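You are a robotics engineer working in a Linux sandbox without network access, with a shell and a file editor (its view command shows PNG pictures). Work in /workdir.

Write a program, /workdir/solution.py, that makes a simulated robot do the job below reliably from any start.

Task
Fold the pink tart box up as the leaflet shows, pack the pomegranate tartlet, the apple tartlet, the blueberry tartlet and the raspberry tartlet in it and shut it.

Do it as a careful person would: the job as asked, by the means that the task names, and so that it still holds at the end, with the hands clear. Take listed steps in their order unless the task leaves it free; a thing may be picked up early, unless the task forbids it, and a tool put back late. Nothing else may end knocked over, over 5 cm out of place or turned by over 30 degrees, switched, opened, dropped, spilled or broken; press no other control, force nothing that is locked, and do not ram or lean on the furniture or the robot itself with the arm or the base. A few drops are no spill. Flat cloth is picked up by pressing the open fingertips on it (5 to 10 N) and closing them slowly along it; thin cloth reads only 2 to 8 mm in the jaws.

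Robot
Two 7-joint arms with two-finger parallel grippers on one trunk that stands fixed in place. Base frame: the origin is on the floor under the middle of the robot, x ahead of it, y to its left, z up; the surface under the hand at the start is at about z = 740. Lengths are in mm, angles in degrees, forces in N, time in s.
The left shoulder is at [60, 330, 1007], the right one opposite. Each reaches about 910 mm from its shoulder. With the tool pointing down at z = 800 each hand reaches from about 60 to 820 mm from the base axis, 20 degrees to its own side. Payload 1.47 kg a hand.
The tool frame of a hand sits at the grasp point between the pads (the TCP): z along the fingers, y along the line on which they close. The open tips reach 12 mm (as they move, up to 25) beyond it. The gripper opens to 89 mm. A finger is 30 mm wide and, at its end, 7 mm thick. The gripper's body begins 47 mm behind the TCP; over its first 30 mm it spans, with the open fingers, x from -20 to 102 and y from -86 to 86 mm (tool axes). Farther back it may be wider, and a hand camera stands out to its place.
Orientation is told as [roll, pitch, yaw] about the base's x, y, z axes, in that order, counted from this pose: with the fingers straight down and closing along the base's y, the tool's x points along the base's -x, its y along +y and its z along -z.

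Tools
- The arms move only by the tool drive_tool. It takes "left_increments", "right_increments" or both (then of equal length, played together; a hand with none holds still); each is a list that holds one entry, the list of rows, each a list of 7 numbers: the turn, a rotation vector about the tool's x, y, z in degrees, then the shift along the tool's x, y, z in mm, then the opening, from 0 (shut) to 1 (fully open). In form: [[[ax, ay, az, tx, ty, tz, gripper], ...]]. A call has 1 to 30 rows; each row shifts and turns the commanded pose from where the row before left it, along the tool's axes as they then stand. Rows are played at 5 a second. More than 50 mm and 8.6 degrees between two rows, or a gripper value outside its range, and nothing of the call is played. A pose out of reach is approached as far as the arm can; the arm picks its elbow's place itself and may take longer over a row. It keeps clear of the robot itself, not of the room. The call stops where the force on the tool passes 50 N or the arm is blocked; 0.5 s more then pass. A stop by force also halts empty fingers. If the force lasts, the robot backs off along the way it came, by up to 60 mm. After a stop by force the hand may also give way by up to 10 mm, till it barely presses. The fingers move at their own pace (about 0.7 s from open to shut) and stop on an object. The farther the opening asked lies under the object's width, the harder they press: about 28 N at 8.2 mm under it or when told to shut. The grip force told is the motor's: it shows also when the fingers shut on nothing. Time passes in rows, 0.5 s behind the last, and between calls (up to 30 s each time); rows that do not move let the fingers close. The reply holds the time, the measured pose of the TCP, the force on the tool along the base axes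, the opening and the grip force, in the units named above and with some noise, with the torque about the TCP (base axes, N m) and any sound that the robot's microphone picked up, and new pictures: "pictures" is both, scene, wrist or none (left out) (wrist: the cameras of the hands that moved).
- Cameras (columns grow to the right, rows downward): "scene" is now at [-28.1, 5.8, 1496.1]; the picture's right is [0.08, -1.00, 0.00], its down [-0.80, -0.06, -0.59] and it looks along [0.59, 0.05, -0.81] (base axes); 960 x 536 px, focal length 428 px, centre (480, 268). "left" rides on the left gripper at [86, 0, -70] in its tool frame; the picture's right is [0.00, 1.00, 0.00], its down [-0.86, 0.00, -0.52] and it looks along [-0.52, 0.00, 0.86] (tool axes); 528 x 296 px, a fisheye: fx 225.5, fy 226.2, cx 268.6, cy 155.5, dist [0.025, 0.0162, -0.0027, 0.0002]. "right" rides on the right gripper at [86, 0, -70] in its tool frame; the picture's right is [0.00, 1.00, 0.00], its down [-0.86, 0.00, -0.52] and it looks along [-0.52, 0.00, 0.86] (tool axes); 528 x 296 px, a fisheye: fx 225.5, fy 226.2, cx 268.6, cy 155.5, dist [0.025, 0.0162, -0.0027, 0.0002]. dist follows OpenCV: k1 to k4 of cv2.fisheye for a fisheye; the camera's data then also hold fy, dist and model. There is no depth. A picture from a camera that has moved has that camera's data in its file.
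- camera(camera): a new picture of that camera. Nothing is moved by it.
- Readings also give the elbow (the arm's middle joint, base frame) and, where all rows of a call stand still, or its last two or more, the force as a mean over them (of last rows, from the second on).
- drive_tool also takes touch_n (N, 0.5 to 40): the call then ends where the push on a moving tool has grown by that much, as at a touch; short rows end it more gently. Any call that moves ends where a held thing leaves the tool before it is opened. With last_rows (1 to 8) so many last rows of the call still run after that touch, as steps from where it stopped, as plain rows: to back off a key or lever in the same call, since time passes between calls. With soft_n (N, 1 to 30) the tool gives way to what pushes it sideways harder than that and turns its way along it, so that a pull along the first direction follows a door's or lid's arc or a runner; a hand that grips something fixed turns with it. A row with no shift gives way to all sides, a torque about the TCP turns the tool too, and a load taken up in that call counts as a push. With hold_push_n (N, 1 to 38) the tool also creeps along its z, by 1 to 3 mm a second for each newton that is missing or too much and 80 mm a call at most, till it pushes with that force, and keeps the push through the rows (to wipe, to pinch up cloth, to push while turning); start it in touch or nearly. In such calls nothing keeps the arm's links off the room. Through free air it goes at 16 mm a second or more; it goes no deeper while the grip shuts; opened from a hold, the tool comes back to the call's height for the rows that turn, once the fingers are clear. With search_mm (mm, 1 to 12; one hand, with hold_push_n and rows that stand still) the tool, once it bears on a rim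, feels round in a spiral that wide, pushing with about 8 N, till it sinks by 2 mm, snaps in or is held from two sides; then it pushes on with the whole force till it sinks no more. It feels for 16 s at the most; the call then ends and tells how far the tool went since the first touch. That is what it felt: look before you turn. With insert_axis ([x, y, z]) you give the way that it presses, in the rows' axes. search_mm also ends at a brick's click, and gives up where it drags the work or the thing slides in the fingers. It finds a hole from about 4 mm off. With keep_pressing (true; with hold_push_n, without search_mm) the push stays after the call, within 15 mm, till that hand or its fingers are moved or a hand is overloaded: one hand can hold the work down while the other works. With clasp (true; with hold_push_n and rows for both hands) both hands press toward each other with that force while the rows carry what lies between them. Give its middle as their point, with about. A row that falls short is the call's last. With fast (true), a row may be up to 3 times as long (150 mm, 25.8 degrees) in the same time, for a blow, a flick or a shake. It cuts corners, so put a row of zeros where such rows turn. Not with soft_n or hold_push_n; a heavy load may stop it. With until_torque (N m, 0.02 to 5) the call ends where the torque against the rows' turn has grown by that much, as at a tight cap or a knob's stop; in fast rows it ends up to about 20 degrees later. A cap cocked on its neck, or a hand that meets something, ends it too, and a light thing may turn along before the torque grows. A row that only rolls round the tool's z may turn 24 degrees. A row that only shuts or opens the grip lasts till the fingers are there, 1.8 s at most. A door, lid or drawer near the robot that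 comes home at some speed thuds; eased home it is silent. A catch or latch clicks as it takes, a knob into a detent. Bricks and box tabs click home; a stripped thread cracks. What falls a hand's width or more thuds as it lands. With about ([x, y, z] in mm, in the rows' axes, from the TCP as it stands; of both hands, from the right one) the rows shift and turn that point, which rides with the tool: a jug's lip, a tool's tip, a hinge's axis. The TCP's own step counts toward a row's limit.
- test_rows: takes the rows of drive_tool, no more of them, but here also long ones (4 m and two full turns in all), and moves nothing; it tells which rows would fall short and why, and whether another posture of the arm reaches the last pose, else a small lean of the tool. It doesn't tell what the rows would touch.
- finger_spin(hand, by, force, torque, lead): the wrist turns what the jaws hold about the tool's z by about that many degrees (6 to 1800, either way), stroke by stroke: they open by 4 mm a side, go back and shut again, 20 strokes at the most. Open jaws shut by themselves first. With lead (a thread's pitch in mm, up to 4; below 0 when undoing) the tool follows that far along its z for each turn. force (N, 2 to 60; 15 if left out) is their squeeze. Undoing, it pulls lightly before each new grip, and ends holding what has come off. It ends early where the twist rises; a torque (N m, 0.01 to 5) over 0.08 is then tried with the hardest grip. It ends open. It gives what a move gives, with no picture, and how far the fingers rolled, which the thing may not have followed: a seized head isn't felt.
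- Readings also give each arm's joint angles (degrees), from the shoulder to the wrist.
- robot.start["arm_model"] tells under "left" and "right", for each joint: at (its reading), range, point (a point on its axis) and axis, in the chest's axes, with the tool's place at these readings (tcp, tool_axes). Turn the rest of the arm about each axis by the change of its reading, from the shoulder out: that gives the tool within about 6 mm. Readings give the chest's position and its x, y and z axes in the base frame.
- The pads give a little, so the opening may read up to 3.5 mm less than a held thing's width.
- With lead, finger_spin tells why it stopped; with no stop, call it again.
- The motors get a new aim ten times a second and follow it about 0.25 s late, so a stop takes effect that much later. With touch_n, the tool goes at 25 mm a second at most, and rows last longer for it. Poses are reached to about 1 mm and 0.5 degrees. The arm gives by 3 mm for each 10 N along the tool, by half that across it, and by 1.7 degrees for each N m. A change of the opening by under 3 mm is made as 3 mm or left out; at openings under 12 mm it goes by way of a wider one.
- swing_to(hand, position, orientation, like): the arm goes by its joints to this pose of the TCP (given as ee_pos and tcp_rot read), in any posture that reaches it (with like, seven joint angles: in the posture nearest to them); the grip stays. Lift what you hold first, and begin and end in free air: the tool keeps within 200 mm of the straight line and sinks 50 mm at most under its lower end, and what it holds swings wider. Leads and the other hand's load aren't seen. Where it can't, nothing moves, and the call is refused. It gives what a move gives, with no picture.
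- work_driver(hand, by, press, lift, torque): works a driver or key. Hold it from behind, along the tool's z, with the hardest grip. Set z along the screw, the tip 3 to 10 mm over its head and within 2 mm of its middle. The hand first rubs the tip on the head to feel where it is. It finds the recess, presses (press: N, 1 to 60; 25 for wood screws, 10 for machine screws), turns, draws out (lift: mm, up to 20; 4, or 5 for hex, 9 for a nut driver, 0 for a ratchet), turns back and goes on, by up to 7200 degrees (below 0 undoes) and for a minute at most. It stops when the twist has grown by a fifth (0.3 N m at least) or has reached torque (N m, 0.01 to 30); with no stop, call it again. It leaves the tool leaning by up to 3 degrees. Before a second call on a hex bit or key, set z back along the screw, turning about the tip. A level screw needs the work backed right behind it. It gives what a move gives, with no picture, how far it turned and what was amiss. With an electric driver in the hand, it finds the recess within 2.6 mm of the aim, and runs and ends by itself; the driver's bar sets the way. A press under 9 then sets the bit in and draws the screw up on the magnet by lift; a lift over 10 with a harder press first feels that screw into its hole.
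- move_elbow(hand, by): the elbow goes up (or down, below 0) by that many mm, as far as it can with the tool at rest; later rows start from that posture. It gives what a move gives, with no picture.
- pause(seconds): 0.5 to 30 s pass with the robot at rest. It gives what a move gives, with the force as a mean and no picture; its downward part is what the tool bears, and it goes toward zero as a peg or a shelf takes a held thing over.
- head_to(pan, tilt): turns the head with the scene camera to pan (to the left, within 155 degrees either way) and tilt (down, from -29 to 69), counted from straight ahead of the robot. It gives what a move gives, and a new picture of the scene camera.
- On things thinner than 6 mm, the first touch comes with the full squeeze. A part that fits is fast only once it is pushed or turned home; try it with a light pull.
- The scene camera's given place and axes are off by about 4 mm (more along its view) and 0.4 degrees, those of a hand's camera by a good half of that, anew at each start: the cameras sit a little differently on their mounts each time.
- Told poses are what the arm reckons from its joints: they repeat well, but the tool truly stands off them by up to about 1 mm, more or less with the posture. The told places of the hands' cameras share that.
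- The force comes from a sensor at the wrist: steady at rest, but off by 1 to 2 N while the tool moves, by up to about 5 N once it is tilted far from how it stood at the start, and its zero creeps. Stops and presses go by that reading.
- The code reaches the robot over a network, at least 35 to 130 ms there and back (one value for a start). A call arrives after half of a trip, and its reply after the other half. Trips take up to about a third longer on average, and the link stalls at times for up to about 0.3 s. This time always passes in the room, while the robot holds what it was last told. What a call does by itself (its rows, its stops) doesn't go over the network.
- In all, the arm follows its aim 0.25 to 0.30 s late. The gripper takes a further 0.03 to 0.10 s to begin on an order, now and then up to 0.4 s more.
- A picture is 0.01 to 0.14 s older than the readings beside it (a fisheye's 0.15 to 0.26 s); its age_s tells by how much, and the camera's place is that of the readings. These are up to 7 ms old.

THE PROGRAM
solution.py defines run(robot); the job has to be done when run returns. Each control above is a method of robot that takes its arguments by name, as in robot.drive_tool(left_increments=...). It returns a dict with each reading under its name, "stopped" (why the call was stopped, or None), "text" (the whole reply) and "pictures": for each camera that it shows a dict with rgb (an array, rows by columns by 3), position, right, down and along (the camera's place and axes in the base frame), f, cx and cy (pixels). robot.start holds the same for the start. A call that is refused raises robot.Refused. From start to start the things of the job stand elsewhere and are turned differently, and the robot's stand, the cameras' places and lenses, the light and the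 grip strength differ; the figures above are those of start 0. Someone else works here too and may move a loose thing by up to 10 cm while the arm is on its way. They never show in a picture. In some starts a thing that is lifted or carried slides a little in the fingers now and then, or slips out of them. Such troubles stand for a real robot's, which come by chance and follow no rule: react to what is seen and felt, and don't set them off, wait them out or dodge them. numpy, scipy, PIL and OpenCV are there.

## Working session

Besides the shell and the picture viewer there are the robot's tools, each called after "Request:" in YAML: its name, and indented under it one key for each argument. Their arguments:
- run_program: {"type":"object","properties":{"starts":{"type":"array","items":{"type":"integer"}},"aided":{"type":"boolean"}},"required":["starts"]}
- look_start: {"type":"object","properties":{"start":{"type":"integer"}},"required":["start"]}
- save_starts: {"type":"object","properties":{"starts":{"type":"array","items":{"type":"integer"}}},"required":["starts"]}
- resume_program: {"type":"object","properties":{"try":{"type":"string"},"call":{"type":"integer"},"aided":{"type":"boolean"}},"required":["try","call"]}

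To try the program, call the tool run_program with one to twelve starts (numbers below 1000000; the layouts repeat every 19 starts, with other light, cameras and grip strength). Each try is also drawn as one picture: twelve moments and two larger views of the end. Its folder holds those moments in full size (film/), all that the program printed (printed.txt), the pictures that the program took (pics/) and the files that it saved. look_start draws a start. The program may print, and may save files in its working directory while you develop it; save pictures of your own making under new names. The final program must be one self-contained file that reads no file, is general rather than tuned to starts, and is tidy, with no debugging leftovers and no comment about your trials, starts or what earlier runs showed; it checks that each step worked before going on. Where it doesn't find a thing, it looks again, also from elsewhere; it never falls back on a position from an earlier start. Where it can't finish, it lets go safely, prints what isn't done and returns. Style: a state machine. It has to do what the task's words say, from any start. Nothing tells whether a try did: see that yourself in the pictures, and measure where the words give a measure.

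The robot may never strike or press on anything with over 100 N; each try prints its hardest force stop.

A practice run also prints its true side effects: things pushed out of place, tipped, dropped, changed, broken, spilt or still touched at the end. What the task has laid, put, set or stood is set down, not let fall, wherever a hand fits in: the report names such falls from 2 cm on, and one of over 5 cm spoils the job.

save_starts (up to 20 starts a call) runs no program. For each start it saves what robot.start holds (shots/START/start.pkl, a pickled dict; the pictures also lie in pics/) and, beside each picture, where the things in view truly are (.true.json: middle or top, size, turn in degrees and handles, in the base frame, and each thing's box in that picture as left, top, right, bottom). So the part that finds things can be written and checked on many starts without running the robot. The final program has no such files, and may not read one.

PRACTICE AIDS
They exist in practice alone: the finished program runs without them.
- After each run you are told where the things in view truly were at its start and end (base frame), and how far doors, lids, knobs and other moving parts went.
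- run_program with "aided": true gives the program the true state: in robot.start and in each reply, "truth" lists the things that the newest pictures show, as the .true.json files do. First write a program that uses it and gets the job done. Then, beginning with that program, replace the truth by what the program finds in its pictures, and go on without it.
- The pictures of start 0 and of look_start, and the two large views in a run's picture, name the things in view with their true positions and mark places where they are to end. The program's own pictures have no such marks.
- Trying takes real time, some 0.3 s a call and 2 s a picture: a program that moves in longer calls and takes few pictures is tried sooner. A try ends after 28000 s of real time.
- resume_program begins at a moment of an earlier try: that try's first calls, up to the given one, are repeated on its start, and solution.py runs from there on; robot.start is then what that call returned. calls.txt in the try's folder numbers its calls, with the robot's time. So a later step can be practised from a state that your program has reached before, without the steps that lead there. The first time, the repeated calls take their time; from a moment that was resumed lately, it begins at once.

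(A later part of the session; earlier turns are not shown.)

```bash
cd /workdir && cat src/c_job.py
```

```text
# ---------------------------------------------------------------- poses on the box

END = {LEFT: 1, RIGHT: -1}  # the end of the box, along Y, at which a hand works
OTHER = {LEFT: RIGHT, RIGHT: LEFT}
FRONT_WALL = -88.3  # Y of the middle of the doubled front wall
AJAR = 28  # the opening of jaws that pass over that wall
LIGHT_GRIP = 46.5  # the opening at which the jaws hold a tartlet with about 3 N


def leaning(hand, side=FAR):
    """Each wrist leans away from the other hand, and the right one off its shoulder when it works near it."""
    return tool(-15 * END[hand], tip_out=-11 if (hand, side) == (RIGHT, NEAR) else 0)


def bearing(hand, place):
    """The heading from a hand's shoulder to a place."""
    away = place - SHOULDER[hand]
    return np.clip(np.degrees(np.arctan2(away[1], away[0])), -45, 45)


def fork(box, side, angle, y, opening):
    """Level jaws, from beyond the table's edge, round the front ear of a side that stands at angle."""
    c, s = cos_sin(angle)
    axes = turn('y', -side * angle) @ tool(90, heading=-8 if side == NEAR else 0)
    return box.aim((side * (86.6 + 30 * c), y, 1.5 + 30 * s), axes, opening)


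def on_side(box, side, angle, radius=38):
    return box.against(leaning(RIGHT, side), (side * 86.6, -55, 1.5), side * X, Z, angle, radius)


def on_ear(box, hand, side, angle):
    return box.against(leaning(hand, side), (side * 87, END[hand] * 88.3, 12), END[hand] * Y, -side * X, angle, 40)


def on_inner_wall(box, front, top):
    """Behind the inner wall, with the front wall at front and its two upper creases at top in all."""
    (c, s), (c_top, s_top) = cos_sin(front), cos_sin(front + top / 2)
    hinge = (0, -91.6 - 50.9 * c - 6.7 * c_top, 1.5 + 50.9 * s + 6.7 * s_top)
    return box.against(tool(np.interp(front + top, (70, 190), (45, 0))), hinge, -Y, Z, front + top, 36)


def across_front(box, angle):
    """One finger on the upright front wall, the other on the inner wall, which is angle from flat."""
    c, s = cos_sin(angle - 180)
    y, z = -85 + 36 * c + 1.5 * s, 52.4 - 36 * s + 1.5 * c
    lean = np.interp(angle, (150, 180, 210, 270), (40, 25, 3, 0))
    opening = (y + 93.1) / cos_sin(lean)[0]
    return box.aim((0, y + 3, z), tool(lean), opening, (0, -opening / 2, 0))


def pinching(box, lean, width, opening):
    """The outer pad on the top of the upright front wall, the inner one width from it."""
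    return box.aim((0, -93.1, 52), tool(lean), width, (0, width / 2, -30))._replace(opening=opening)


def under_lid(box, angle, radius):
    """Behind the lid, which turns together with the back wall."""
    return box.against(tool(-np.interp(angle, (0, 45, 90), (35, 45, 30))), (0, 91.6, 1.5), Y, Z, angle, radius)


def on_lid(box, axes, back, angle, radius):
    """On the outside of the lid, with the back wall at back and the lid at angle from flat."""
    c, s = cos_sin(back)
    return box.against(axes, (0, 91.6 + 51.1 * c, 1.5 + 51.1 * s), Y, Z, angle, radius)


def claw(box, gap, opening=OPEN):
    """One finger on the lid, which is gap degrees from shut, the other behind the back wall."""
    c, s = cos_sin(gap)
    y, z = 91.6 - 79 * c + 1.5 * s, 52.6 + 79 * s + 1.5 * c
    return box.aim((0, y, z), tool(-np.degrees(np.arccos((94.5 - y) / OPEN))), opening, (0, opening / 2, 0))


def on_hanging_flap(box, gap, angle):
    c, s = cos_sin(gap)
    return box.against(tool(38), (0, 91.6 - 173 * c, 52.6 + 173 * s), Y, Z, 180 - gap + angle, 23)


# ---------------------------------------------------------------- the job

class Job:
    """Each state does one step, looks at the result and returns the state that comes next."""

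    PARKED = {RIGHT: ((470, -450, 260), (-16, -10, 0, 120, 0, 70, -16)),
              LEFT: ((470, 400, 260), (-10, -10, 0, 120, 0, 70, -10))}
    FORK_POSTURE = (-57, 39, -6, 114, 42, 113, -75)
    SLOTS = ((-35, 35), (-35, -35), (35, -35), (35, 35))
    ENTRY = ((160, 67), (130, 86), (70, 86))  # X and height of a carried tartlet on its way in, at Y = 35
    MOST_TRIES = {'survey': 4, 'place_blank': 10, 'pack': 22}

    def __init__(self, robot):
        self.arms = Arms(robot)
        self.box = self.corner = self.board = None
        self.mount = {}
        self.folds = dict.fromkeys(PANELS, 0.0)
        self.tartlets, self.packed = {}, {}  # by name: where last seen; in which slot
        self.holder = None  # the hand that keeps the box in place
        self.check = None  # the look that belongs to the step under way
        self.tries = Counter()

    def run(self):
        state = self.survey
        while state:
            self.tries[state.__name__] += 1
            if self.tries[state.__name__] > self.MOST_TRIES.get(state.__name__, 8):
                return self.give_up(state)
            try:
                state = state()
            except Mishap as mishap:
                print(f'{state.__name__}: {mishap}')
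                if not self.recover():
                    return self.give_up(state)
        print('The box is folded, packed and shut.')

    # ------------------------------------------------------------ states

    def survey(self):
        for hand, (place, posture) in self.PARKED.items():
            self.arms.swing(hand, Frame(0, 0).aim(place, tool(), OPEN), posture)
        pan = (0, 20, -20, 0)[self.tries['survey'] - 1]
        picture = self.arms.picture('scene', 'head_to', pan=pan, tilt=52)
        box, _, mismatch = fit_box(picture, search_box(picture, Frame(450, 0), self.folds, 350, 50), self.folds)
        self.board = find_board(picture, box)
        if mismatch > 0.12 or self.board is None:
            return self.survey
        self.box, self.corner = box, find_table(picture, box.origin[:2] - (160, 270), 200)
        return self.calibrate

    def calibrate(self):
        """The flat blank serves as a target to find how each hand's camera sits."""
        hand = next((hand for hand in (RIGHT, LEFT) if hand not in self.mount), None)
        if not hand:
            return self.find_row
        self.park(OTHER[hand])
        pictures = [self.view_from(hand, self.box.point((0, 60, height)), heading)
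                    for heading, height in ((-45, 330), (45, 270), (0, 310))]
        self.measure(pictures[-1], {})
        self.mount[hand] = mount_error(pictures, self.box)
        self.corner = find_table(remounted(pictures[-1], self.mount[hand]), self.corner, 30)
        return self.calibrate

    def find_row(self):
        self.search_tartlets(TARTLETS)
        self.board[0] = np.median([place[0] for place in self.tartlets.values()])
        return self.place_blank

    def place_blank(self):
        """The front wall and its ears have to overhang the table's right edge, to be lifted from below."""
        self.stand_by(RIGHT)
        self.look(LEFT, 50, height=310)
        slack = 7 if self.tries['place_blank'] < 6 else 10
        return self.place_blank if self.drag_to_edge(slack) else self.start_sides

    def start_sides(self):
        """Rolls each side up by its front ear, far enough for a finger to get behind it."""
        self.hold_base(LEFT, 25)
        low = [side for side in (NEAR, FAR) if self.folds[named(side, 'side')] < 32]
        if not low:
            return self.set_sides
        if self.drag_to_edge(slack=10):
            return self.place_blank
        arms, box = self.arms, self.box
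        above = lambda side: box.aim((side * 100, -175, 85), tool(90), 18)
        arms.set_opening(RIGHT, 18)
        arms.swing(RIGHT, box.aim((-60, -200, 130), tool(90), 18), self.FORK_POSTURE)
        with self.checked(RIGHT, -170, {named(side, 'side'): 43 for side in low}):
            for side in low:
                start = self.folds[named(side, 'side')]
                arms.move(RIGHT, [above(side)] + [fork(box, side, start, -167, 18)] * 2)
                arms.move(RIGHT, [fork(box, side, start, -126, 18), fork(box, side, start, -126, 9)], step=15)
                roll = [*np.linspace(start, 96, 13), *[96] * 8, *range(88, 55, -8)]
                arms.move(RIGHT, [fork(box, side, angle, -126, 9) for angle in roll]
                          + [fork(box, side, 56, -126, 18), fork(box, side, 56, -167, 18), above(side)])
            arms.move(RIGHT, [box.aim((60, -180, 120), tool(45))])
        return self.start_sides

    def set_sides(self):
        """Card springs back, so a side is bent far over and kept there for a while."""
        self.hold_base(LEFT, 25)
        side = self.first_below((FAR, NEAR), 'side', 85)
        if not side:
            return self.fold_front_ears
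        box, again = self.box, self.again(named(side, 'side'))
        way = [box.aim((side * 147, -55, z), leaning(RIGHT, side)) for z in (75, 22)] + [on_side(box, side, 90, 30)]
        way += [on_side(box, side, angle) for angle in (105, 120, 135, 146, 156, 165 + 2 * again)]
        with self.checked(RIGHT, -170, {named(side, 'side'): 90, named(side, 'front ear'): -25}):
            self.arms.move(RIGHT, way, step=25)
            self.arms.wait(12 + 6 * again)
            self.arms.move(RIGHT, [on_side(box, side, angle) for angle in (140, 120, 100, 70)]
                           + [box.aim((side * 125, -55, 75), leaning(RIGHT, side))])
        # The back ear is out of sight from here; the wall that it meets bends it as far as its twin.
        self.folds[named(side, 'back ear')] = self.folds[named(side, 'front ear')]
        return self.set_sides

    def fold_front_ears(self):
        self.hold_base(LEFT, 25)
        return self.fold_front_ears if self.fold_ear(RIGHT, 'front ear') else self.fold_back_ears

    def fold_back_ears(self):
        self.hold_base(RIGHT, -40)
        return self.fold_back_ears if self.fold_ear(LEFT, 'back ear') else self.square_sides

    def square_sides(self):
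        """Folding the ears levers the sides outward; the front only rolls over ears that stand level."""
        self.hold_base(LEFT, 55)
        box, angle = self.box, 95 + 3 * self.again('squaring')
        with self.checked(RIGHT, -170, {named(side, 'side'): 90 for side in (NEAR, FAR)}):
            for side in (FAR, NEAR):
                outside = [box.aim((side * 135, -55, z), leaning(RIGHT, side)) for z in (80, 38)]
                self.arms.move(RIGHT, outside + [on_side(box, side, angle)] * 6 + outside[::-1], step=25)
        askew = self.first_below((NEAR, FAR), 'side', 84)
        return self.square_sides if askew and self.tries['square_sides'] < 4 else self.bend_front

    def bend_front(self):
        """Lifts the front wall from below and bends the inner wall over it, to set the creases."""
        self.hold_base(LEFT, 55)
        if self.folds['front'] > 25 and self.folds['top'] + self.folds['inner'] > 45:
            return self.roll_front
        if self.drag_to_edge(slack=16):
            return self.bend_front
        box = self.box
        way = [box.aim((0, -235, z), tool(45)) for z in (75, -28)]
        way += [on_inner_wall(box, front, max(front, 0) / 4) for front in (-16, *range(0, 81, 10), 88, 88)]
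        way += [on_inner_wall(box, 90, top) for top in (*range(40, 131, 15), *[140] * 10, 100, 70, 40)]
        with self.checked(RIGHT, -170, {'front': 48, 'top': 53, 'inner': 17}):
            self.arms.move(RIGHT, way + [box.aim((0, -100, 125), tool(30))])
        return self.bend_front

    def roll_front(self):
        """Squeezes the inner wall down over the ears. The jaws close aslant, so that the inner pad
        drags it upward and its tabs clear the base."""
        if self.folds['front'] > 80:
            return self.lock_front
        self.hold_base(LEFT, 55)
        arms, box = self.arms, self.box
        arms.clicks = 0
        self.check = (RIGHT, -170, {'front': 55, 'top': 57, 'inner': 40})
        outer_finger = lambda y, z: box.aim((0, y, z), tool(42), OPEN, (0, OPEN / 2, 0))
        way = [outer_finger(y, z) for y, z in ((-190, 115), (-180, 75), (-150, 30), (-130, 20), (-130, 20))]
        way += [outer_finger(-91.6 - 40 * c, 40 * s) for c, s in map(cos_sin, (45, 60, 75, 85, 93, 93))]
        arms.move(RIGHT, way)
        arms.move(RIGHT, [across_front(box, angle) for angle in np.repeat((150, 165, 180, 195, 210, 225, 235), 2)])
        for _ in range(3):
            for stage in ((-12, 34, 33), (-12, 28, 25), (-12, 22, 18), (-11, 17, 12), (-6, 13, 2), (0, 9.7, 2)):
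                arms.move(RIGHT, [pinching(box, *stage)] * 2)
            if 8 < arms.opening(RIGHT) < 12:
                break
        else:
            raise Mishap('the front wall has not closed up')
        self.folds.update(front=90, top=90, inner=90, **{named(side, 'front ear'): 90 for side in (NEAR, FAR)})
        return self.lock_front

    def lock_front(self):
        """The pads drag the inner wall down till both tabs click into their slots; a press sends them home.
        Sideways force would use up the pads' friction, so the hand yields to it."""
        if self.folds['front'] < 80:
            return self.roll_front
        arms = self.arms
        with self.checked(RIGHT, -150, {'front': 90, 'top': 90, 'inner': 90}):
            if not 8 < arms.opening(RIGHT) < 12:
                self.close_on_front()
            for force in (24, 29, 35, 35, 38):
                if arms.clicks < 2:
                    arms.move(RIGHT, [arms.yielding(RIGHT)] * 8, hold_push_n=force)
            arms.set_opening(RIGHT, AJAR)
            arms.lift(RIGHT, 60)
            self.press_front()
        if self.folds['front'] < 80 or (arms.clicks < 2 and self.again('locking') < 3):
            return self.lock_front
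        self.folds.update(front=90, top=90, inner=90)
        return self.raise_back

    def raise_back(self):
        self.swing_lid_up(reach=335, radius=243, angle=92)
        return self.lay_lid if self.folds['back'] > 20 else self.raise_back

    def lay_lid(self):
        """The flap and the wings can only be creased against the table, so the lid goes back onto it."""
        self.grip_front()
        way = [self.box.against(tool(), (0, 91.6, 1.5), Y, -Z, -angle, 130) for angle in (*range(70, 0, -7), *[1] * 6)]
        with self.checked(LEFT, 200, {'back': 6, 'lid': 0}, height=310):
            self.arms.move(LEFT, [self.box.aim((0, 140, 260), tool())] + way + [self.box.aim((0, 215, 120), tool())])
        return self.fold_flap if self.lid_angle() < 20 else self.lay_lid

    def fold_flap(self):
        """The flap is left short of square: pressing on the front wall, it is what keeps the lid shut."""
        if self.folds['flap'] > 48:
            return self.fold_wings
        on_flap = lambda a: self.box.against(tool(-np.interp(a, (40, 120), (40, 15))), (0, 315.7, 1.5), Y, Z, a, 30)
        with self.checked(LEFT, 200, {'flap': 62, 'back': 6, 'lid': 0}, height=310):
            self.reach_under(0, 345 if self.folds['flap'] < 20 else 325, tool(-40))
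            self.pin_lid(0)
            angles = (45, 58, 70, 85, 100, 115, *[125 + 6 * self.again('flap')] * 8, 100, 70, 45)
            self.arms.move(LEFT, [*map(on_flap, angles), self.box.aim((0, 360, 70), leaning(LEFT))])
< truncated lines 299-466 >
...t in the jaws')

    def press_front(self):
        """Bears down on the top of the front wall with the right hand's shut fingers."""
        arms, box = self.arms, self.box
        arms.move(RIGHT, [box.aim((0, FRONT_WALL, 80), tool(), opening) for opening in (AJAR, 0, 0, 0)])
        arms.press(RIGHT, box.aim((0, FRONT_WALL, 55), tool()), 30)
        arms.lift(RIGHT, 50)

    def grip_front(self):
        """Takes the front wall in the right hand and puts the box square and well onto the table."""
        if self.arms.gripping:
            return
        self.let_go()
        self.close_on_front()
        self.holder = self.arms.gripping = RIGHT
        self.place_box(self.work_place(155))
        self.arms.move(RIGHT, [self.box.aim((0, FRONT_WALL, 20), tool(), 2)] * 2, step=20)

    def reach_under(self, x, y, axes, run_up=40):
        """Tips the box so that the lid leaves the table, and slips the left fingers under it."""
        self.grip_front()
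        arms, box = self.arms, self.box
        arms.move(LEFT, [box.aim((x, y + run_up, 120), axes)])
        arms.raise_elbow(LEFT)
        arms.move(LEFT, [box.aim((x, y + run_up, 7), axes)])
        arms.move(RIGHT, [box.pitched(angle).aim((0, FRONT_WALL, 20), tool(), 2) for angle in (3, 6, 8, 8, 8)])
        arms.move(LEFT, [box.aim((x, y, 7), axes)], step=20)
        arms.move(RIGHT, [box.pitched(angle).aim((0, FRONT_WALL, 19), tool(), 2) for angle in (5, 2, 0, 0)])

    def pin_lid(self, x):
        """Presses the lid onto the table, which bends up whatever lies on the left fingers."""
        self.let_go(stand_by=False)
        self.arms.move(RIGHT, [self.box.aim((x, 203, z), tool(28)) for z in (80, 30)])
        self.arms.move(RIGHT, [self.box.aim((x, 203, 10), tool(28))], step=10)
        self.holder = RIGHT
        self.arms.press(RIGHT, self.box.aim((x, 203, 4), tool(28)), 28)

    def swing_lid_up(self, reach, radius, angle):
        with self.checked(LEFT, 300, {'back': 32, 'lid': 4}, height=390):
            self.reach_under(0, reach, tool(-35), run_up=375 - reach)
            angles = (*np.linspace(10, angle, 19), *[angle] * 12, *np.linspace(angle - 7, 25, 10))
            self.arms.move(LEFT, [under_lid(self.box, a, radius) for a in angles]
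                           + [self.box.aim((0, y, z), tool(-20)) for y, z in ((365, 120), (350, 280))])

    def claw_lid(self):
        """Brings the lid down to 25 degrees from shut. The back wall has to stand by then, or the wings land
        on the ears; a lid whose crease is still stiff takes it along, otherwise it needs a push of its own."""
        arms, box, start = self.arms, self.box, min(self.lid_angle() - 16, 30)
        arms.move(LEFT, [box.aim((0, 360, 250), tool(-30))])
        arms.raise_elbow(LEFT)
        if self.folds['lid'] > 25:
            behind = Frame(*box.point((0, 90, 0))[:2], box.yaw)
            arms.move(LEFT, [claw(behind, 66)] + [claw(box, gap) for gap in (66, 66, 55, 45, 35, 25, 25)], step=20)
            return
        pusher = lambda angle: tool(-np.interp(angle, (100, 155), (45, 32)))
        arms.move(LEFT, [under_lid(box, start - 5, 265)] + [under_lid(box, a, 205) for a in np.linspace(start, 97, 15)])
        arms.move(LEFT, [on_lid(box, pusher(angle), 89, angle, 79) for angle in (*range(105, 156, 7), *[154] * 8)]
                  + [claw(box, 25, opening) for opening in (0, 15, 30, 45, 60, 75, OPEN, OPEN, OPEN)])

    # ------------------------------------------------------------ parts of the packing step

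    @staticmethod
    def around(place, z, axes, opening):
        """The pads round a tartlet at place, with their middle z above the table."""
        return Aim(vec(place[0], place[1], TABLE + z) - 10 * axes[:, 2], axes, opening)

    def clearance(self, place, heading):
        """How far the open fingers round place keep from the box's walls and the other tartlets."""
        corners = np.array([(x, y, 0) for x in (-15, 15) for y in (-40, 40)] + [(0, -40, 0), (0, 40, 0)])
        corners = place + corners @ turn('z', heading).T
        from_walls = np.abs(np.abs(self.box.local(corners)[:, :2]) / (0.866, 0.883)).max(axis=1) - 100
        gaps = [np.linalg.norm((corners - other)[:, :2], axis=1).min() - 27 for other in self.tartlets.values()]
        return min(gaps + [(from_walls * (-1 if self.inside_box(place) else 1)).min() - 4])

    def grasp_axes(self, hand, place, lean):
        """Leaning outward from the shoulder, as far as that leaves room for the fingers."""
        merit = lambda heading: min(self.clearance(place, heading), 8) - abs(heading - bearing(hand, place)) / 30
        return tool(0, lean, max(range(-75, 76, 5), key=merit))

    def slot_axes(self, slot, lean):
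        """The jaws open along a diagonal, between the neighbours."""
        return self.box.axes @ tool(0, lean, 45 * np.sign(slot[0] * slot[1]))

    def plan_carry(self, place, slots):
        """The least lean, and the hand and slot for it, with which the whole way is within reach."""
        entry = self.box.point((self.ENTRY[0][0], 35, 0))
        for lean in range(10, 31, 2):
            for slot in slots:
                for hand in (RIGHT, LEFT):
                    way = [(place, self.grasp_axes(hand, place, lean)), (entry, tool(0, lean, bearing(hand, entry))),
                           (self.box.point((*slot, 0)), self.slot_axes(slot, lean))]
                    wrists = [wrist(self.around(spot, 60, axes, 0)) for spot, axes in way]
                    if np.linalg.norm(np.subtract(wrists, SHOULDER[hand]), axis=1).max() < 690:
                        return lean, hand, slot
        raise Mishap('a tartlet is out of reach')

    def pick(self, name, place, hand, lean):
        """Takes a tartlet with a light grip, unless the looks on the way down show that it has been moved."""
        arms = self.arms
        self.park(OTHER[hand])
        self.rise(hand, 220)
        for z in (225, 95):
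            axes = self.grasp_axes(hand, place, lean)
            arms.move(hand, [self.around(place, z, axes, 78)] * 3)
            before, place = place, self.locate(hand, name, place)
            if np.linalg.norm((place - before)[:2]) > 15:
                self.tartlets[name] = place
                return False
        arms.move(hand, [self.around(place, 70, axes, 68)] * 2)
        if arms.move(hand, [self.around(place, place[2] - TABLE + 20, axes, 68)], step=5, touch_n=4):
            raise Mishap(f'the fingers met something beside the {name} tartlet')
        arms.set_opening(hand, 60)
        arms.set_opening(hand, LIGHT_GRIP, rows=4)
        arms.settle_jaws(hand)
        arms.gripping = hand
        arms.move(hand, [self.around(place, 67, axes, LIGHT_GRIP)] * 2, step=12)
        if arms.squeeze(hand) < 0.5:
            raise Mishap(f'the {name} tartlet is not in the jaws')
        return True

    def set_into_box(self, hand, lean, slot):
        """Low along the far side of the box, clear of the raised lid, then over the wall and down to a touch."""
        arms = self.arms

        def over(z, opening=LIGHT_GRIP):
            return self.around(self.box.point((*slot, 0)), z, self.slot_axes(slot, lean), opening)

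        if not self.inside_box(arms.tip(hand)):
            way = [(self.box.point((x, 35, 0)), z) for x, z in self.ENTRY]
            axes = tool(0, lean, bearing(hand, way[0][0]))
            arms.move(hand, [self.around(spot, z, axes, LIGHT_GRIP) for spot, z in way] + [over(80)], step=20)
        arms.move(hand, [over(71)] * 2, step=20)
        if self.box_has_moved(hand):
            arms.lift(hand, 15)
            arms.move(hand, [over(86), over(71)], step=20)
        arms.move(hand, [over(34)], step=20)
        arms.move(hand, [over(19)], step=3, touch_n=2.5)
        arms.gripping = None
        arms.set_opening(hand, 62)
        arms.move(hand, [over(45, 62), over(130, 62)] + [over(150, 78)] * 3, step=25)

    def inside_box(self, place):
        return np.abs(self.box.local(place)[:2]).max() < 70

    # ------------------------------------------------------------ free moves

    def rise(self, hand, height):
        missing = TABLE + height - self.arms.tip(hand)[2]
        if missing > 5:
            with contextlib.suppress(OutOfReach):
                self.arms.lift(hand, missing)

    def park(self, hand):
        aim = Frame(0, 0).aim(self.PARKED[hand][0], tool(), self.arms.aim[hand].opening)
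        if np.linalg.norm(self.arms.aim[hand].position - aim.position) > 20:
            self.rise(hand, 220)
            self.arms.move(hand, [aim])

    def free_hand_for(self, place):
        """Chooses the hand that reaches a place well, raises it and parks the other."""
        left, right = (np.linalg.norm((place - SHOULDER[hand])[:2]) for hand in (LEFT, RIGHT))
        hand = RIGHT if right < max(700, left) else LEFT
        self.park(OTHER[hand])
        self.rise(hand, 220)
        return hand

    def stand_by(self, hand):
        """Out of the other hand's way, at its own end of the box."""
        y = 260 * END[hand]
        if self.box.local(self.arms.tip(hand))[1] / y < 0.8:
            self.rise(hand, 75)
            self.arms.move(hand, [self.box.aim((20, y, 170), tool())])

    def let_go(self, stand_by=True):
        hand, self.holder = self.holder, None
        if not hand:
            return
        if self.arms.gripping == hand:
            self.arms.gripping = None
            self.arms.set_opening(hand, AJAR)
        self.arms.lift(hand, 75)
        if stand_by:
            self.stand_by(hand)

    def clear_hands(self):
        """Sets down what is carried; the working hand draws back first, the holding hand after it."""
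        arms = self.arms
        if arms.gripping and not self.holder:
            hand, arms.gripping = arms.gripping, None
            if arms.squeeze(hand) > 0.5:
                position, axes, opening = arms.aim[hand]
                arms.move(hand, [Aim(vec(*position[:2], TABLE + 26), axes, opening)], step=4, touch_n=2.5)
            arms.set_opening(hand, 62)
        for hand in (LEFT, RIGHT):
            arms.sync(hand)
            if hand != self.holder and arms.tip(hand)[2] < TABLE + 150:
                if 2 < arms.opening(hand) < 55:
                    arms.set_opening(hand, min(arms.opening(hand) + 35, 62), rows=5)
                position, axes, opening = arms.aim[hand]
                with contextlib.suppress(OutOfReach):
                    arms.move(hand, [Aim(position - 55 * axes[:, 2], axes, opening)], step=20)
                if hand == LEFT and opening > 80:
                    arms.set_opening(hand, 0, rows=5)  # or the lid may spring in between the fingers
                self.rise(hand, 110)
        self.let_go()

    def recover(self):
        """After a mishap: hands clear, then a look at what has become of the box."""
        hand, y, expected = self.check or (RIGHT, -60, {})
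        for attempt in range(4):
            try:
                self.clear_hands()
                if self.box:
                    self.park(OTHER[hand])
                    self.rise(hand, 250)
                    self.look(hand, y * (1, 0.6, 1.2, 0.3)[attempt], expected, height=360)
                return True
            except Mishap as mishap:
                print(f'recovering: {mishap}')
        return False

    def give_up(self, state):
        with contextlib.suppress(Mishap):
            self.clear_hands()
            self.finish()
        step, packed = state.__name__.replace('_', ' '), ', '.join(self.packed) or 'nothing'
        print(f'Not done: the step "{step}" and those after it. Packed: {packed}.')

    # ------------------------------------------------------------ looking

    def picture(self, hand):
        return remounted(self.arms.picture(hand), self.mount.get(hand, np.zeros(6)))

    def view_from(self, hand, eye, heading=0.0):
        """A picture straight down from eye, or from as near to the robot as the arm allows."""
        axes = tool(0, 15, heading)
        self.arms.move(hand, [Aim(vec(max(eye[0], 440), *eye[1:]) - axes @ CAMERA, axes, 0.0)] * 3)
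        self.arms.raise_elbow(hand)
        return self.picture(hand)

    def look(self, hand, y, expected=None, height=260):
        """Measures the box from above y. Expected holds the folds that may have changed, with a guess."""
        self.measure(self.view_from(hand, self.box.point((20, y, height))), expected or {})
        self.check = None

    @contextlib.contextmanager
    def checked(self, hand, y, expected, height=260):
        """Follows a step with a look. If the step breaks off, recover takes that look instead."""
        self.check = (hand, y, expected)
        yield
        self.look(hand, y, expected, height)

    def measure(self, picture, expected, carried=()):
        picture = dict(picture, tartlets=[*self.tartlets.values(), *carried])
        box, folds, mismatch = find_box(picture, self.box, self.folds, expected)
        if mismatch > 0.12:
            raise Mishap('the box does not look as expected')
        self.place_box(box)
        self.folds = folds

    def place_box(self, box):
        """What has been packed goes with the box."""
        self.tartlets.update({name: box.point(self.box.local(self.tartlets[name])) for name in self.packed})
        self.box = box

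    def box_has_moved(self, hand):
        """A close look, past the tartlet in the jaws. It is too rough to improve on a place that still holds."""
        before = self.box
        self.measure(self.picture(hand), {}, carried=[self.arms.tip(hand) - 7 * Z])
        moved = np.linalg.norm(self.box.origin - before.origin) > 10
        if not moved:
            self.place_box(before)
        return moved

    def search_tartlets(self, names):
        """Looks over the board, then beside it and over the box, till all of these are found."""
        places = [self.board + (0, y, 0) for y in (0, -150, 150)]
        places += [self.box.origin + (x, y, 0) for x, y in ((130, 0), (0, -140), (170, 160), (170, -120))]
        for place in places:
            picture = self.view_from(self.free_hand_for(place), vec(*place[:2], TABLE + 340))
            self.note_tartlets(picture, place, 200)
            if all(name in self.tartlets for name in names):
                return
        raise Mishap('a tartlet is nowhere to be seen')

    def note_tartlets(self, picture, centre, reach, expected=None):
        found = name_tartlets(find_tartlets(picture, centre, reach), {**self.tartlets, **(expected or {})})
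        self.tartlets.update({name: place for name, place in found.items() if name not in self.packed})

    def locate(self, hand, name, expected):
        self.note_tartlets(self.picture(hand), expected, 130, {name: expected})
        if name not in self.tartlets:
            raise Mishap(f'the {name} tartlet is not where it was')
        return self.tartlets.pop(name)


def run(robot):
    Job(robot).run()
```

```bash
cd /workdir && cat src/a_base.py && cat dev/mock.sh dev/mk.sh dev/ed.py
```

```text
"""Fold the pink tart box, pack the four tartlets and shut it.

The job is a state machine (see Job). Before each step the box is measured, by fitting a drawing
of it to a picture, and the next step is chosen from what is still unfolded.

Box frame: origin under the middle of the base, X away from the robot, Y toward the lid, Z up.
Lengths are in mm, angles in degrees, forces in N.
"""
import contextlib
import re
from collections import Counter, namedtuple

import cv2
import numpy as np
from scipy.optimize import linear_sum_assignment
from scipy.spatial.transform import Rotation

TABLE = 740.0
LEFT, RIGHT = 'left', 'right'
NEAR, FAR = -1, 1
SHOULDER = {LEFT: (60, 330, 1007), RIGHT: (60, -330, 1007)}
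OPEN = 88.9
CAMERA = (86, 0, -70)  # in the tool frame
X, Y, Z = np.eye(3)


class Mishap(Exception):
    """A move or a step did not go as planned."""


class OutOfReach(Mishap):
    """A move went only as far as the arm could."""


# ---------------------------------------------------------------- geometry

Aim = namedtuple('Aim', 'position axes opening')
DOWN = np.diag([-1.0, 1.0, -1.0])


def vec(*values):
    return np.array(values, float)


def cos_sin(angle):
    return np.cos(np.radians(angle)), np.sin(np.radians(angle))


def turn(axis, angle):
    """Matrix of a turn about 'x', 'y', 'z' or a unit vector."""
    axis = np.eye(3)['xyz'.index(axis)] if isinstance(axis, str) else axis
    return cv2.Rodrigues(axis * np.radians(angle))[0]


def tool(lean=0.0, tip_out=0.0, heading=0.0):
    """Tool axes with the fingers down and the camera toward +X, the fingers then swung toward
    +Y by lean and toward +X by tip_out, and all of it turned about Z by heading."""
    return turn('z', heading) @ turn('y', -tip_out) @ turn('x', lean) @ np.diag([1.0, -1.0, -1.0])


def tip_length(opening):
    """How far the fingertips reach beyond the TCP."""
    return np.sqrt(55 ** 2 - (opening / 2 - 9) ** 2) - 30.04


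def wrist(aim):
    return aim.position - 247 * aim.axes[:, 2]


class Frame:
    """A frame that stands on the table."""

    def __init__(self, x, y, yaw=0.0):
        self.origin, self.axes, self.yaw = vec(x, y, TABLE), turn('z', yaw), yaw

    def point(self, local):
        return self.origin + np.asarray(local, float) @ self.axes.T

    def local(self, point):
        return (np.asarray(point, float) - self.origin) @ self.axes

    def aim(self, place, axes, opening=0.0, offset=(0, 0, 0)):
        """Puts the point at offset (tool axes, from the middle of the fingertips) at place."""
        axes = self.axes @ axes
        return Aim(self.point(place) - axes @ (vec(*offset) + vec(0, 0, tip_length(opening))), axes, opening)

    def against(self, axes, hinge, flat, folded, angle, radius):
        """Shut fingers on the outside of a panel that has turned by angle from flat toward folded."""
        c, s = cos_sin(angle)
        along, outward = c * flat + s * folded, s * flat - c * folded
        corner = np.clip(outward @ axes / 0.3, -1, 1) * vec(15, 6.5, 0)
        return self.aim(vec(*hinge) + radius * along + 1.5 * outward + axes @ corner, axes)

    def pitched(self, angle):
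        """This frame tipped up about the foot of the front wall."""
        frame, foot = Frame(0, 0, self.yaw), vec(0, -93, 0)
        frame.axes = self.axes @ turn('x', angle)
        frame.origin = self.point(foot) - frame.axes @ foot
        return frame


# ---------------------------------------------------------------- arms

class Arms:
    """Moves of both hands through absolute aims, on top of the robot's incremental rows."""

    def __init__(self, robot):
        self.robot, self.reading = robot, dict(robot.start)
        self.aim = {hand: self.measured(hand) for hand in (LEFT, RIGHT)}
        self.clicks = 0
        self.gripping = None  # the hand that is meant to have something in its jaws

    def call(self, control, **arguments):
        try:
            reply = getattr(self.robot, control)(**arguments)
        except self.robot.Refused as refusal:
            raise Mishap(f'{control} was refused: {refusal}') from refusal
        self.reading.update(reply)
        self.clicks += sum(line.count('click') for line in reply['text'].splitlines() if line.startswith('heard'))
        return reply

    def measured(self, hand):
        axes = Rotation.from_euler('xyz', self.reading[hand + '_tcp_rot'], degrees=True).as_matrix() @ DOWN
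        return Aim(vec(*self.reading[hand + '_ee_pos']), axes, float(np.clip(self.opening(hand), 0, OPEN)))

    def opening(self, hand):
        return self.reading[hand + '_opening']

    def squeeze(self, hand):
        return self.reading[hand + '_finger_force']

    def tip(self, hand):
        position, axes, opening = self.measured(hand)
        return position + axes[:, 2] * tip_length(opening)

    def sync(self, hand):
        self.aim[hand] = self.measured(hand)._replace(opening=self.aim[hand].opening)

    def yielding(self, hand):
        """The aim at which the sideways force on a hand that holds something fixed is taken off it."""
        give = np.clip(vec(*self.reading[hand + '_ft_force'][:2], 0) / 2.5, -4, 4)
        return self.aim[hand]._replace(position=self.aim[hand].position + give)

    def subdivide(self, hand, way, step):
        aims = [self.aim[hand]]
        for goal in way:
            start = aims[-1]
            shift = goal.position - start.position
            twist = Rotation.from_matrix(start.axes.T @ goal.axes).as_rotvec()
            count = int(max(np.linalg.norm(shift) / step, np.degrees(np.linalg.norm(twist)) / 8.3)) + 1
            aims += [Aim(start.position + shift * k, start.axes @ Rotation.from_rotvec(twist * k).as_matrix(),
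                         goal.opening) for k in np.arange(1, count + 1) / count]
        return aims[1:]

    def rows(self, hand, aims):
        rows = []
        for start, goal in zip([self.aim[hand]] + aims, aims):
            twist = np.degrees(Rotation.from_matrix(start.axes.T @ goal.axes).as_rotvec())
            rows.append([*twist.tolist(), *((goal.position - start.position) @ start.axes).tolist(),
                         float(goal.opening / OPEN)])
        return rows

    def move_together(self, ways, step=40.0, **options):
        """Plays a way for each hand. Tells whether it ended at a touch that was asked for."""
        paths = {hand: self.subdivide(hand, way, step) for hand, way in ways.items()}
        length = max(map(len, paths.values()))
        paths = {hand: path + path[-1:] * (length - len(path)) for hand, path in paths.items()}
        for first in range(0, length, 30):
            rows = {hand + '_increments': [self.rows(hand, path[first:first + 30])] for hand, path in paths.items()}
            reply = self.call('drive_tool', **rows, **options)
            trouble = reply['stopped'] or next((s for s in reply['text'].splitlines() if 'out of reach' in s), '')
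            for hand, path in paths.items():
                self.aim[hand] = path[first:first + 30][-1]
                if trouble or 'hold_push_n' in options:
                    self.sync(hand)
            if 'as was asked' in trouble:
                return True
            if 'left the tool' in trouble and f'{self.gripping} hand' not in trouble:
                # Card that gives way between the jaws is reported as lost; the way goes on from there.
                row = re.search(r'row (\d+)', trouble)
                done = min(first + (int(row[1]) if row else 30), length) - 1
                return self.move_together({hand: path[done:] for hand, path in paths.items()}, step, **options)
            if trouble:
                for hand in paths:
                    self.aim[hand] = self.measured(hand) if hand != self.gripping else self.aim[hand]
                raise (Mishap if reply['stopped'] else OutOfReach)(trouble)
        return False

    def move(self, hand, way, **options):
        return self.move_together({hand: way}, **options)

    def swing(self, hand, aim, like):
        orientation = Rotation.from_matrix(aim.axes @ DOWN).as_euler('xyz', degrees=True)
        reply = self.call('swing_to', hand=hand, position=aim.position.tolist(), orientation=orientation.tolist(),
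                          like=[float(angle) for angle in like])
        self.sync(hand)
        if reply['stopped']:
            raise Mishap(reply['stopped'])

    def raise_elbow(self, hand):
        """Leaning the tool to and fro lets the elbow sink, and with it the wrist toward the table."""
        reach = wrist(self.aim[hand]) - SHOULDER[hand]
        elbow, up = (v - reach * (v @ reach) / (reach @ reach)
                     for v in (vec(*self.reading[hand + '_elbow']) - SHOULDER[hand], Z))
        room = np.linalg.norm(elbow) * np.linalg.norm(up) - elbow[2]
        if room > 25:
            with contextlib.suppress(Mishap):
                self.call('move_elbow', hand=hand, by=float(room))
            self.sync(hand)

    def press(self, hand, aim, force):
        """Bears down from just above aim and keeps doing so while the other hand works."""
        self.move(hand, [aim._replace(position=aim.position + vec(0, 0, 3))])
        # The arm yields away from its shoulder under load; pressing a little toward it cancels that.
        home = (SHOULDER[hand] - aim.position) * vec(1, 1, 0)
        way = (0.3 * home / np.linalg.norm(home) - vec(0, 0, 1)) @ aim.axes
        self.move(hand, [self.aim[hand]] * 8, hold_push_n=force, keep_pressing=True,
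                  insert_axis=(way / np.linalg.norm(way)).tolist())

    def lift(self, hand, height):
        """Straight up. After a press the robot's own aim lies deeper than the tool, hence the sync."""
        above = self.aim[hand]._replace(position=self.aim[hand].position + vec(0, 0, height))
        self.move(hand, [above, above])
        self.sync(hand)

    def set_opening(self, hand, opening, rows=3):
        self.move(hand, [self.aim[hand]._replace(opening=opening)] * rows)

    def wait(self, seconds):
        self.call('pause', seconds=float(seconds))

    def settle_jaws(self, hand):
        """Jaws that have closed on something soft may rattle for some seconds, and would lose it in a lift."""
        calm = 0
        for _ in range(12):
            before = self.opening(hand)
            self.wait(0.5)
            calm = calm + 1 if abs(self.opening(hand) - before) < 0.5 and self.squeeze(hand) < 5 else 0
            if calm == 2:
                return

    def picture(self, camera, control='camera', **arguments):
        """A new picture, with the places of the hands that may show in it."""
        picture = self.call(control, **(arguments or {'camera': camera}))['pictures'][camera]
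        return dict(picture, position=vec(*picture['position']), hands=[*map(self.measured, (LEFT, RIGHT))])

#!/bin/bash
cd /workdir; mkdir -p /tmp/mock; cat src/*.py dev/hook.py dev/aid.py dev/mockaid.py > /tmp/mock/solution.py
for l in ${@:-$(seq 0 18)}; do OMP_NUM_THREADS=1 python3 dev/mock.py $l > /tmp/mock/out 2>&1 || { tail -4 /tmp/mock/out; exit; }
sed 's/The box is folded, packed and shut.//' /tmp/mock/out | tr -d "'" | sed 's/start_sidesR: \[0.0, [0-9., ]*\]//' | cut -c1-240; done
#!/bin/bash
# concatenates the given files into solution.py
cd /workdir; cat "$@" > solution.py; python3 -m py_compile solution.py
"""tiny editing helpers"""
class F:
    def __init__(s, p): s.p = '/workdir/' + p; s.s = open(s.p).read()
    def sub(s, a, b, n=1):
        assert s.s.count(a) == n, (s.s.count(a), a); s.s = s.s.replace(a, b); return s
    def between(s, a, b, new):
        i = s.s.index(a); j = s.s.index(b, i); s.s = s.s[:i] + new + s.s[j:]; return s
    def save(s): open(s.p, 'w').write(s.s)
```

```bash
cd /workdir && sed -n 296,470p src/c_job.py
```

```text
            angles = (45, 58, 70, 85, 100, 115, *[125 + 6 * self.again('flap')] * 8, 100, 70, 45)
            self.arms.move(LEFT, [*map(on_flap, angles), self.box.aim((0, 360, 70), leaning(LEFT))])
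            self.let_go()
        return self.fold_flap

    def fold_wings(self):
        side = self.first_below((FAR, NEAR), 'wing', 81)
        if not side:
            return self.open_lid
        wing = named(side, 'wing')
        again = self.again(wing)
        pusher = lambda lean: tool(-lean, heading=lean / 4 - 28 if side == NEAR else 0)
        with self.checked(LEFT, 200, {wing: 90, 'back': 6, 'lid': 0}, height=310):
            if self.folds[wing] < 25:
                self.reach_under(side * 120, 285, pusher(45))
                entry = ((115, 285, 11, 45), (109, 285, 15, 45), (103, 284, 17, 45), (99, 282, 19, 45),
                         (99, 282, 19, 45), (103, 272, 22, 35), (103, 263, 26, 20))
            else:
                entry = ((143, 263, 75, 20), (143, 263, 17, 20), (103, 263, 22, 20))
            self.pin_lid(side * 12)
            way = [self.box.aim((side * x, y, z), pusher(lean)) for x, y, z, lean in entry]
            angles = (100, 115, 130, 145, 160, *[169 + again] * (15 + 15 * again), 140, 110, 80, 60)
            way += [self.box.against(pusher(20), (side * 82, 263, 1.5), side * X, Z, angle, 31) for angle in angles]
            self.arms.move(LEFT, way + [self.box.aim((side * 115, 263, 75), pusher(20))])
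            self.let_go()
        return self.fold_wings

    def open_lid(self):
        self.swing_lid_up(reach=303, radius=205, angle=103)
        return self.seat_tabs if self.lid_angle() > 25 else self.open_lid

    def seat_tabs(self):
        """Tipping the box by its front wall has worked the tabs partly out of their slots."""
        self.let_go(stand_by=False)
        with self.checked(LEFT, 300, {}, height=390):
            self.press_front()
        return self.pack

    def pack(self):
        """A tartlet counts as packed once it has been seen standing in a free corner of the box."""
        self.let_go()
        name = next((name for name in TARTLETS if name not in self.packed), None)
        if not name:
            return self.shut_lid
        if name not in self.tartlets:
            self.search_tartlets([name])
        free = [slot for slot in self.SLOTS if slot not in self.packed.values()]
        place = self.box.local(self.tartlets[name])[:2]
        slot = min(free, key=lambda slot: np.linalg.norm(place - slot))
        if self.inside_box(self.tartlets[name]) and min(place * np.sign(slot)) > 25:
            self.packed[name] = slot
            return self.pack
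        place = self.tartlets.pop(name)
        lean, hand, slot = self.plan_carry(place, free)
        if self.pick(name, place, hand, lean):
            self.set_into_box(hand, lean, slot)
            self.tartlets[name] = self.locate(hand, name, self.box.point((*slot, 0)))
        return self.pack

    def shut_lid(self):
        """The left hand brings the lid over while the right one backs the box, then tucks the flap in."""
        self.park(LEFT)
        self.look(RIGHT, -100, {'flap': 60, 'back': self.folds['back'], 'lid': self.folds['lid']}, height=310)
        if self.lid_angle() < 22:
            return self.open_lid
        if np.linalg.norm(self.box.origin - self.work_place(155).origin) > 30 or abs(self.box.yaw) > 8:
            self.grip_front()
            self.let_go()
            return self.shut_lid
        arms, box = self.arms, self.box
        self.check = (RIGHT, -100, {'back': 60, 'lid': 40})
        arms.move(RIGHT, [box.aim((0, y, z), tool(38)) for y, z in ((-120, 90), (-112, 38), (-99, 38), (-99, 38))])
        self.claw_lid()
        angles = (40, 55, 70, 80, 90, 100, 110, 116, 116, 116)
        arms.move(RIGHT, [box.aim((0, y, z), tool(38)) for y, z in ((-135, 45), (-130, 125))]
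                  + [on_hanging_flap(box, 25, angle) for angle in angles], step=25)
        descent = ((22, 114), (19, 112), (16, 110), (16, 110), (13.5, 108), (11.5, 106), (11.5, 106))
        arms.move_together({LEFT: [claw(box, gap) for gap, _ in descent],
                            RIGHT: [on_hanging_flap(box, gap, angle) for gap, angle in descent]})
        arms.move(RIGHT, [box.aim((0, -105, 66), tool(38)), box.aim((0, -105, 100), tool(38)),
                          box.aim((0, -62, 98), tool(28))], step=15)
        gaps = (10, 8, 6, 4, 2, 1, 0, 0)
        arms.move_together({LEFT: [claw(box, gap + 3) for gap in gaps],
                            RIGHT: [on_lid(box, tool(28), 90, 180 - gap, 152) for gap in gaps]})
        arms.wait(5)
        self.park(LEFT)
        return self.check_lid

    def check_lid(self):
        """The head's slanting view shows a lid that stands only a little ajar."""
        self.finish()
        self.measure(self.arms.picture('scene'), {'back': 88, 'lid': 92, 'flap': 88})
        return self.finish if self.lid_angle() > 173 else self.shut_lid

    def finish(self):
        for hand in (LEFT, RIGHT):
            self.park(hand)

    # ------------------------------------------------------------ parts of the folding steps

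    def first_below(self, sides, part, angle):
        return next((side for side in sides if self.folds[named(side, part)] < angle), None)

    def lid_angle(self):
        return self.folds['back'] + self.folds['lid']

    def again(self, task):
        """How often this has been tried before, counting to three."""
        self.tries[task] += 1
        return min(self.tries[task] - 1, 3)

    def work_place(self, from_edge):
        """Well on the table and clear of the board, but not so near that the right arm meets the trunk."""
        near_edge, right_edge = self.corner
        return Frame(max(min(max(430, near_edge + 135), self.board[0] - 202), 372), right_edge + from_edge)

    def drag_to_edge(self, slack):
        """Drags the box with open fingertips unless it lies well enough; tells whether it did."""
        arms, box, goal = self.arms, self.box, self.work_place(108)
        off = box.origin - goal.origin
        if abs(off[0]) < slack + 3 and abs(off[1]) < slack and abs(box.yaw) < 0.4 * slack:
            return False
        self.let_go()
        self.stand_by(RIGHT)
        arms.move(LEFT, [box.aim((0, 50, 75), tool(), OPEN)] * 3)
        arms.press(LEFT, box.aim((0, 50, 4), tool(), OPEN), 12)
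        height = arms.aim[LEFT].position[2]
        # On the spot, the play of the fingers swallows the first degrees of a turn.
        twist = box.yaw + np.clip(box.yaw, -4, 4) * np.interp(np.linalg.norm(off), (8, 20), (1, 0))
        for share in (1 / 3, 2 / 3, 1):
            self.box = Frame(*(box.origin - share * off)[:2], box.yaw - share * twist)
            aim = self.box.aim((0, 50, 3), tool(), OPEN)
            aim.position[2] = height
            arms.move(LEFT, [aim, aim], step=12, hold_push_n=12, keep_pressing=True)
            height = arms.aim[LEFT].position[2]
        arms.lift(LEFT, 75)
        return True

    def fold_ear(self, hand, part):
        """Folds the next ear at this hand's end of the box; tells whether there was one to fold."""
        side = self.first_below((NEAR, FAR), part, 76)
        if not side:
            return False
        box, end, again = self.box, END[hand], self.again(named(side, part))
        way = [box.aim((side * 124, end * 70, z), leaning(hand, side)) for z in (80, 14, 14)]
        angles = (*range(-20, 141, 20), *[160 + 2 * again] * (10 + 15 * again), 130, 100, 75, 55)
        way += [on_ear(box, hand, side, angle) for angle in angles]
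        with self.checked(hand, end * 170, {named(side, part): 87, named(side, 'side'): 88}):
            self.arms.move(hand, way + [box.aim((side * 45, end * 120, 80), leaning(hand, side))], step=30)
        return True

    def hold_base(self, hand, y):
        """One hand bears down on the base; the other stands by and looks where the box has come to lie."""
        for _ in range(3):
            if self.holder == hand and np.linalg.norm(self.box.local(self.arms.tip(hand)) - (0, y, 3)) < 16:
                return
            self.let_go()
            self.stand_by(OTHER[hand])
            self.look(hand, END[hand] * 60, height=280)
            self.arms.move(hand, [self.box.aim((0, y, 75), leaning(hand))])
            self.holder = hand
            self.arms.press(hand, self.box.aim((0, y, 3), leaning(hand)), 27)
            self.look(OTHER[hand], END[hand] * -170)
        raise Mishap('the box does not stay under the hand')

    def close_on_front(self):
        jaws = lambda z, opening: self.box.aim((0, FRONT_WALL, z), tool(), opening)
        self.arms.move(RIGHT, [jaws(85, AJAR), jaws(85, AJAR), jaws(20, AJAR)] + [jaws(20, 2)] * 4)
        if not 7 < self.arms.opening(RIGHT) < 14:
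            raise Mishap('the front wall is not in the jaws')

    def press_front(self):
        """Bears down on the top of the front wall with the right hand's shut fingers."""
        arms, box = self.arms, self.box
        arms.move(RIGHT, [box.aim((0, FRONT_WALL, 80), tool(), opening) for opening in (AJAR, 0, 0, 0)])
```

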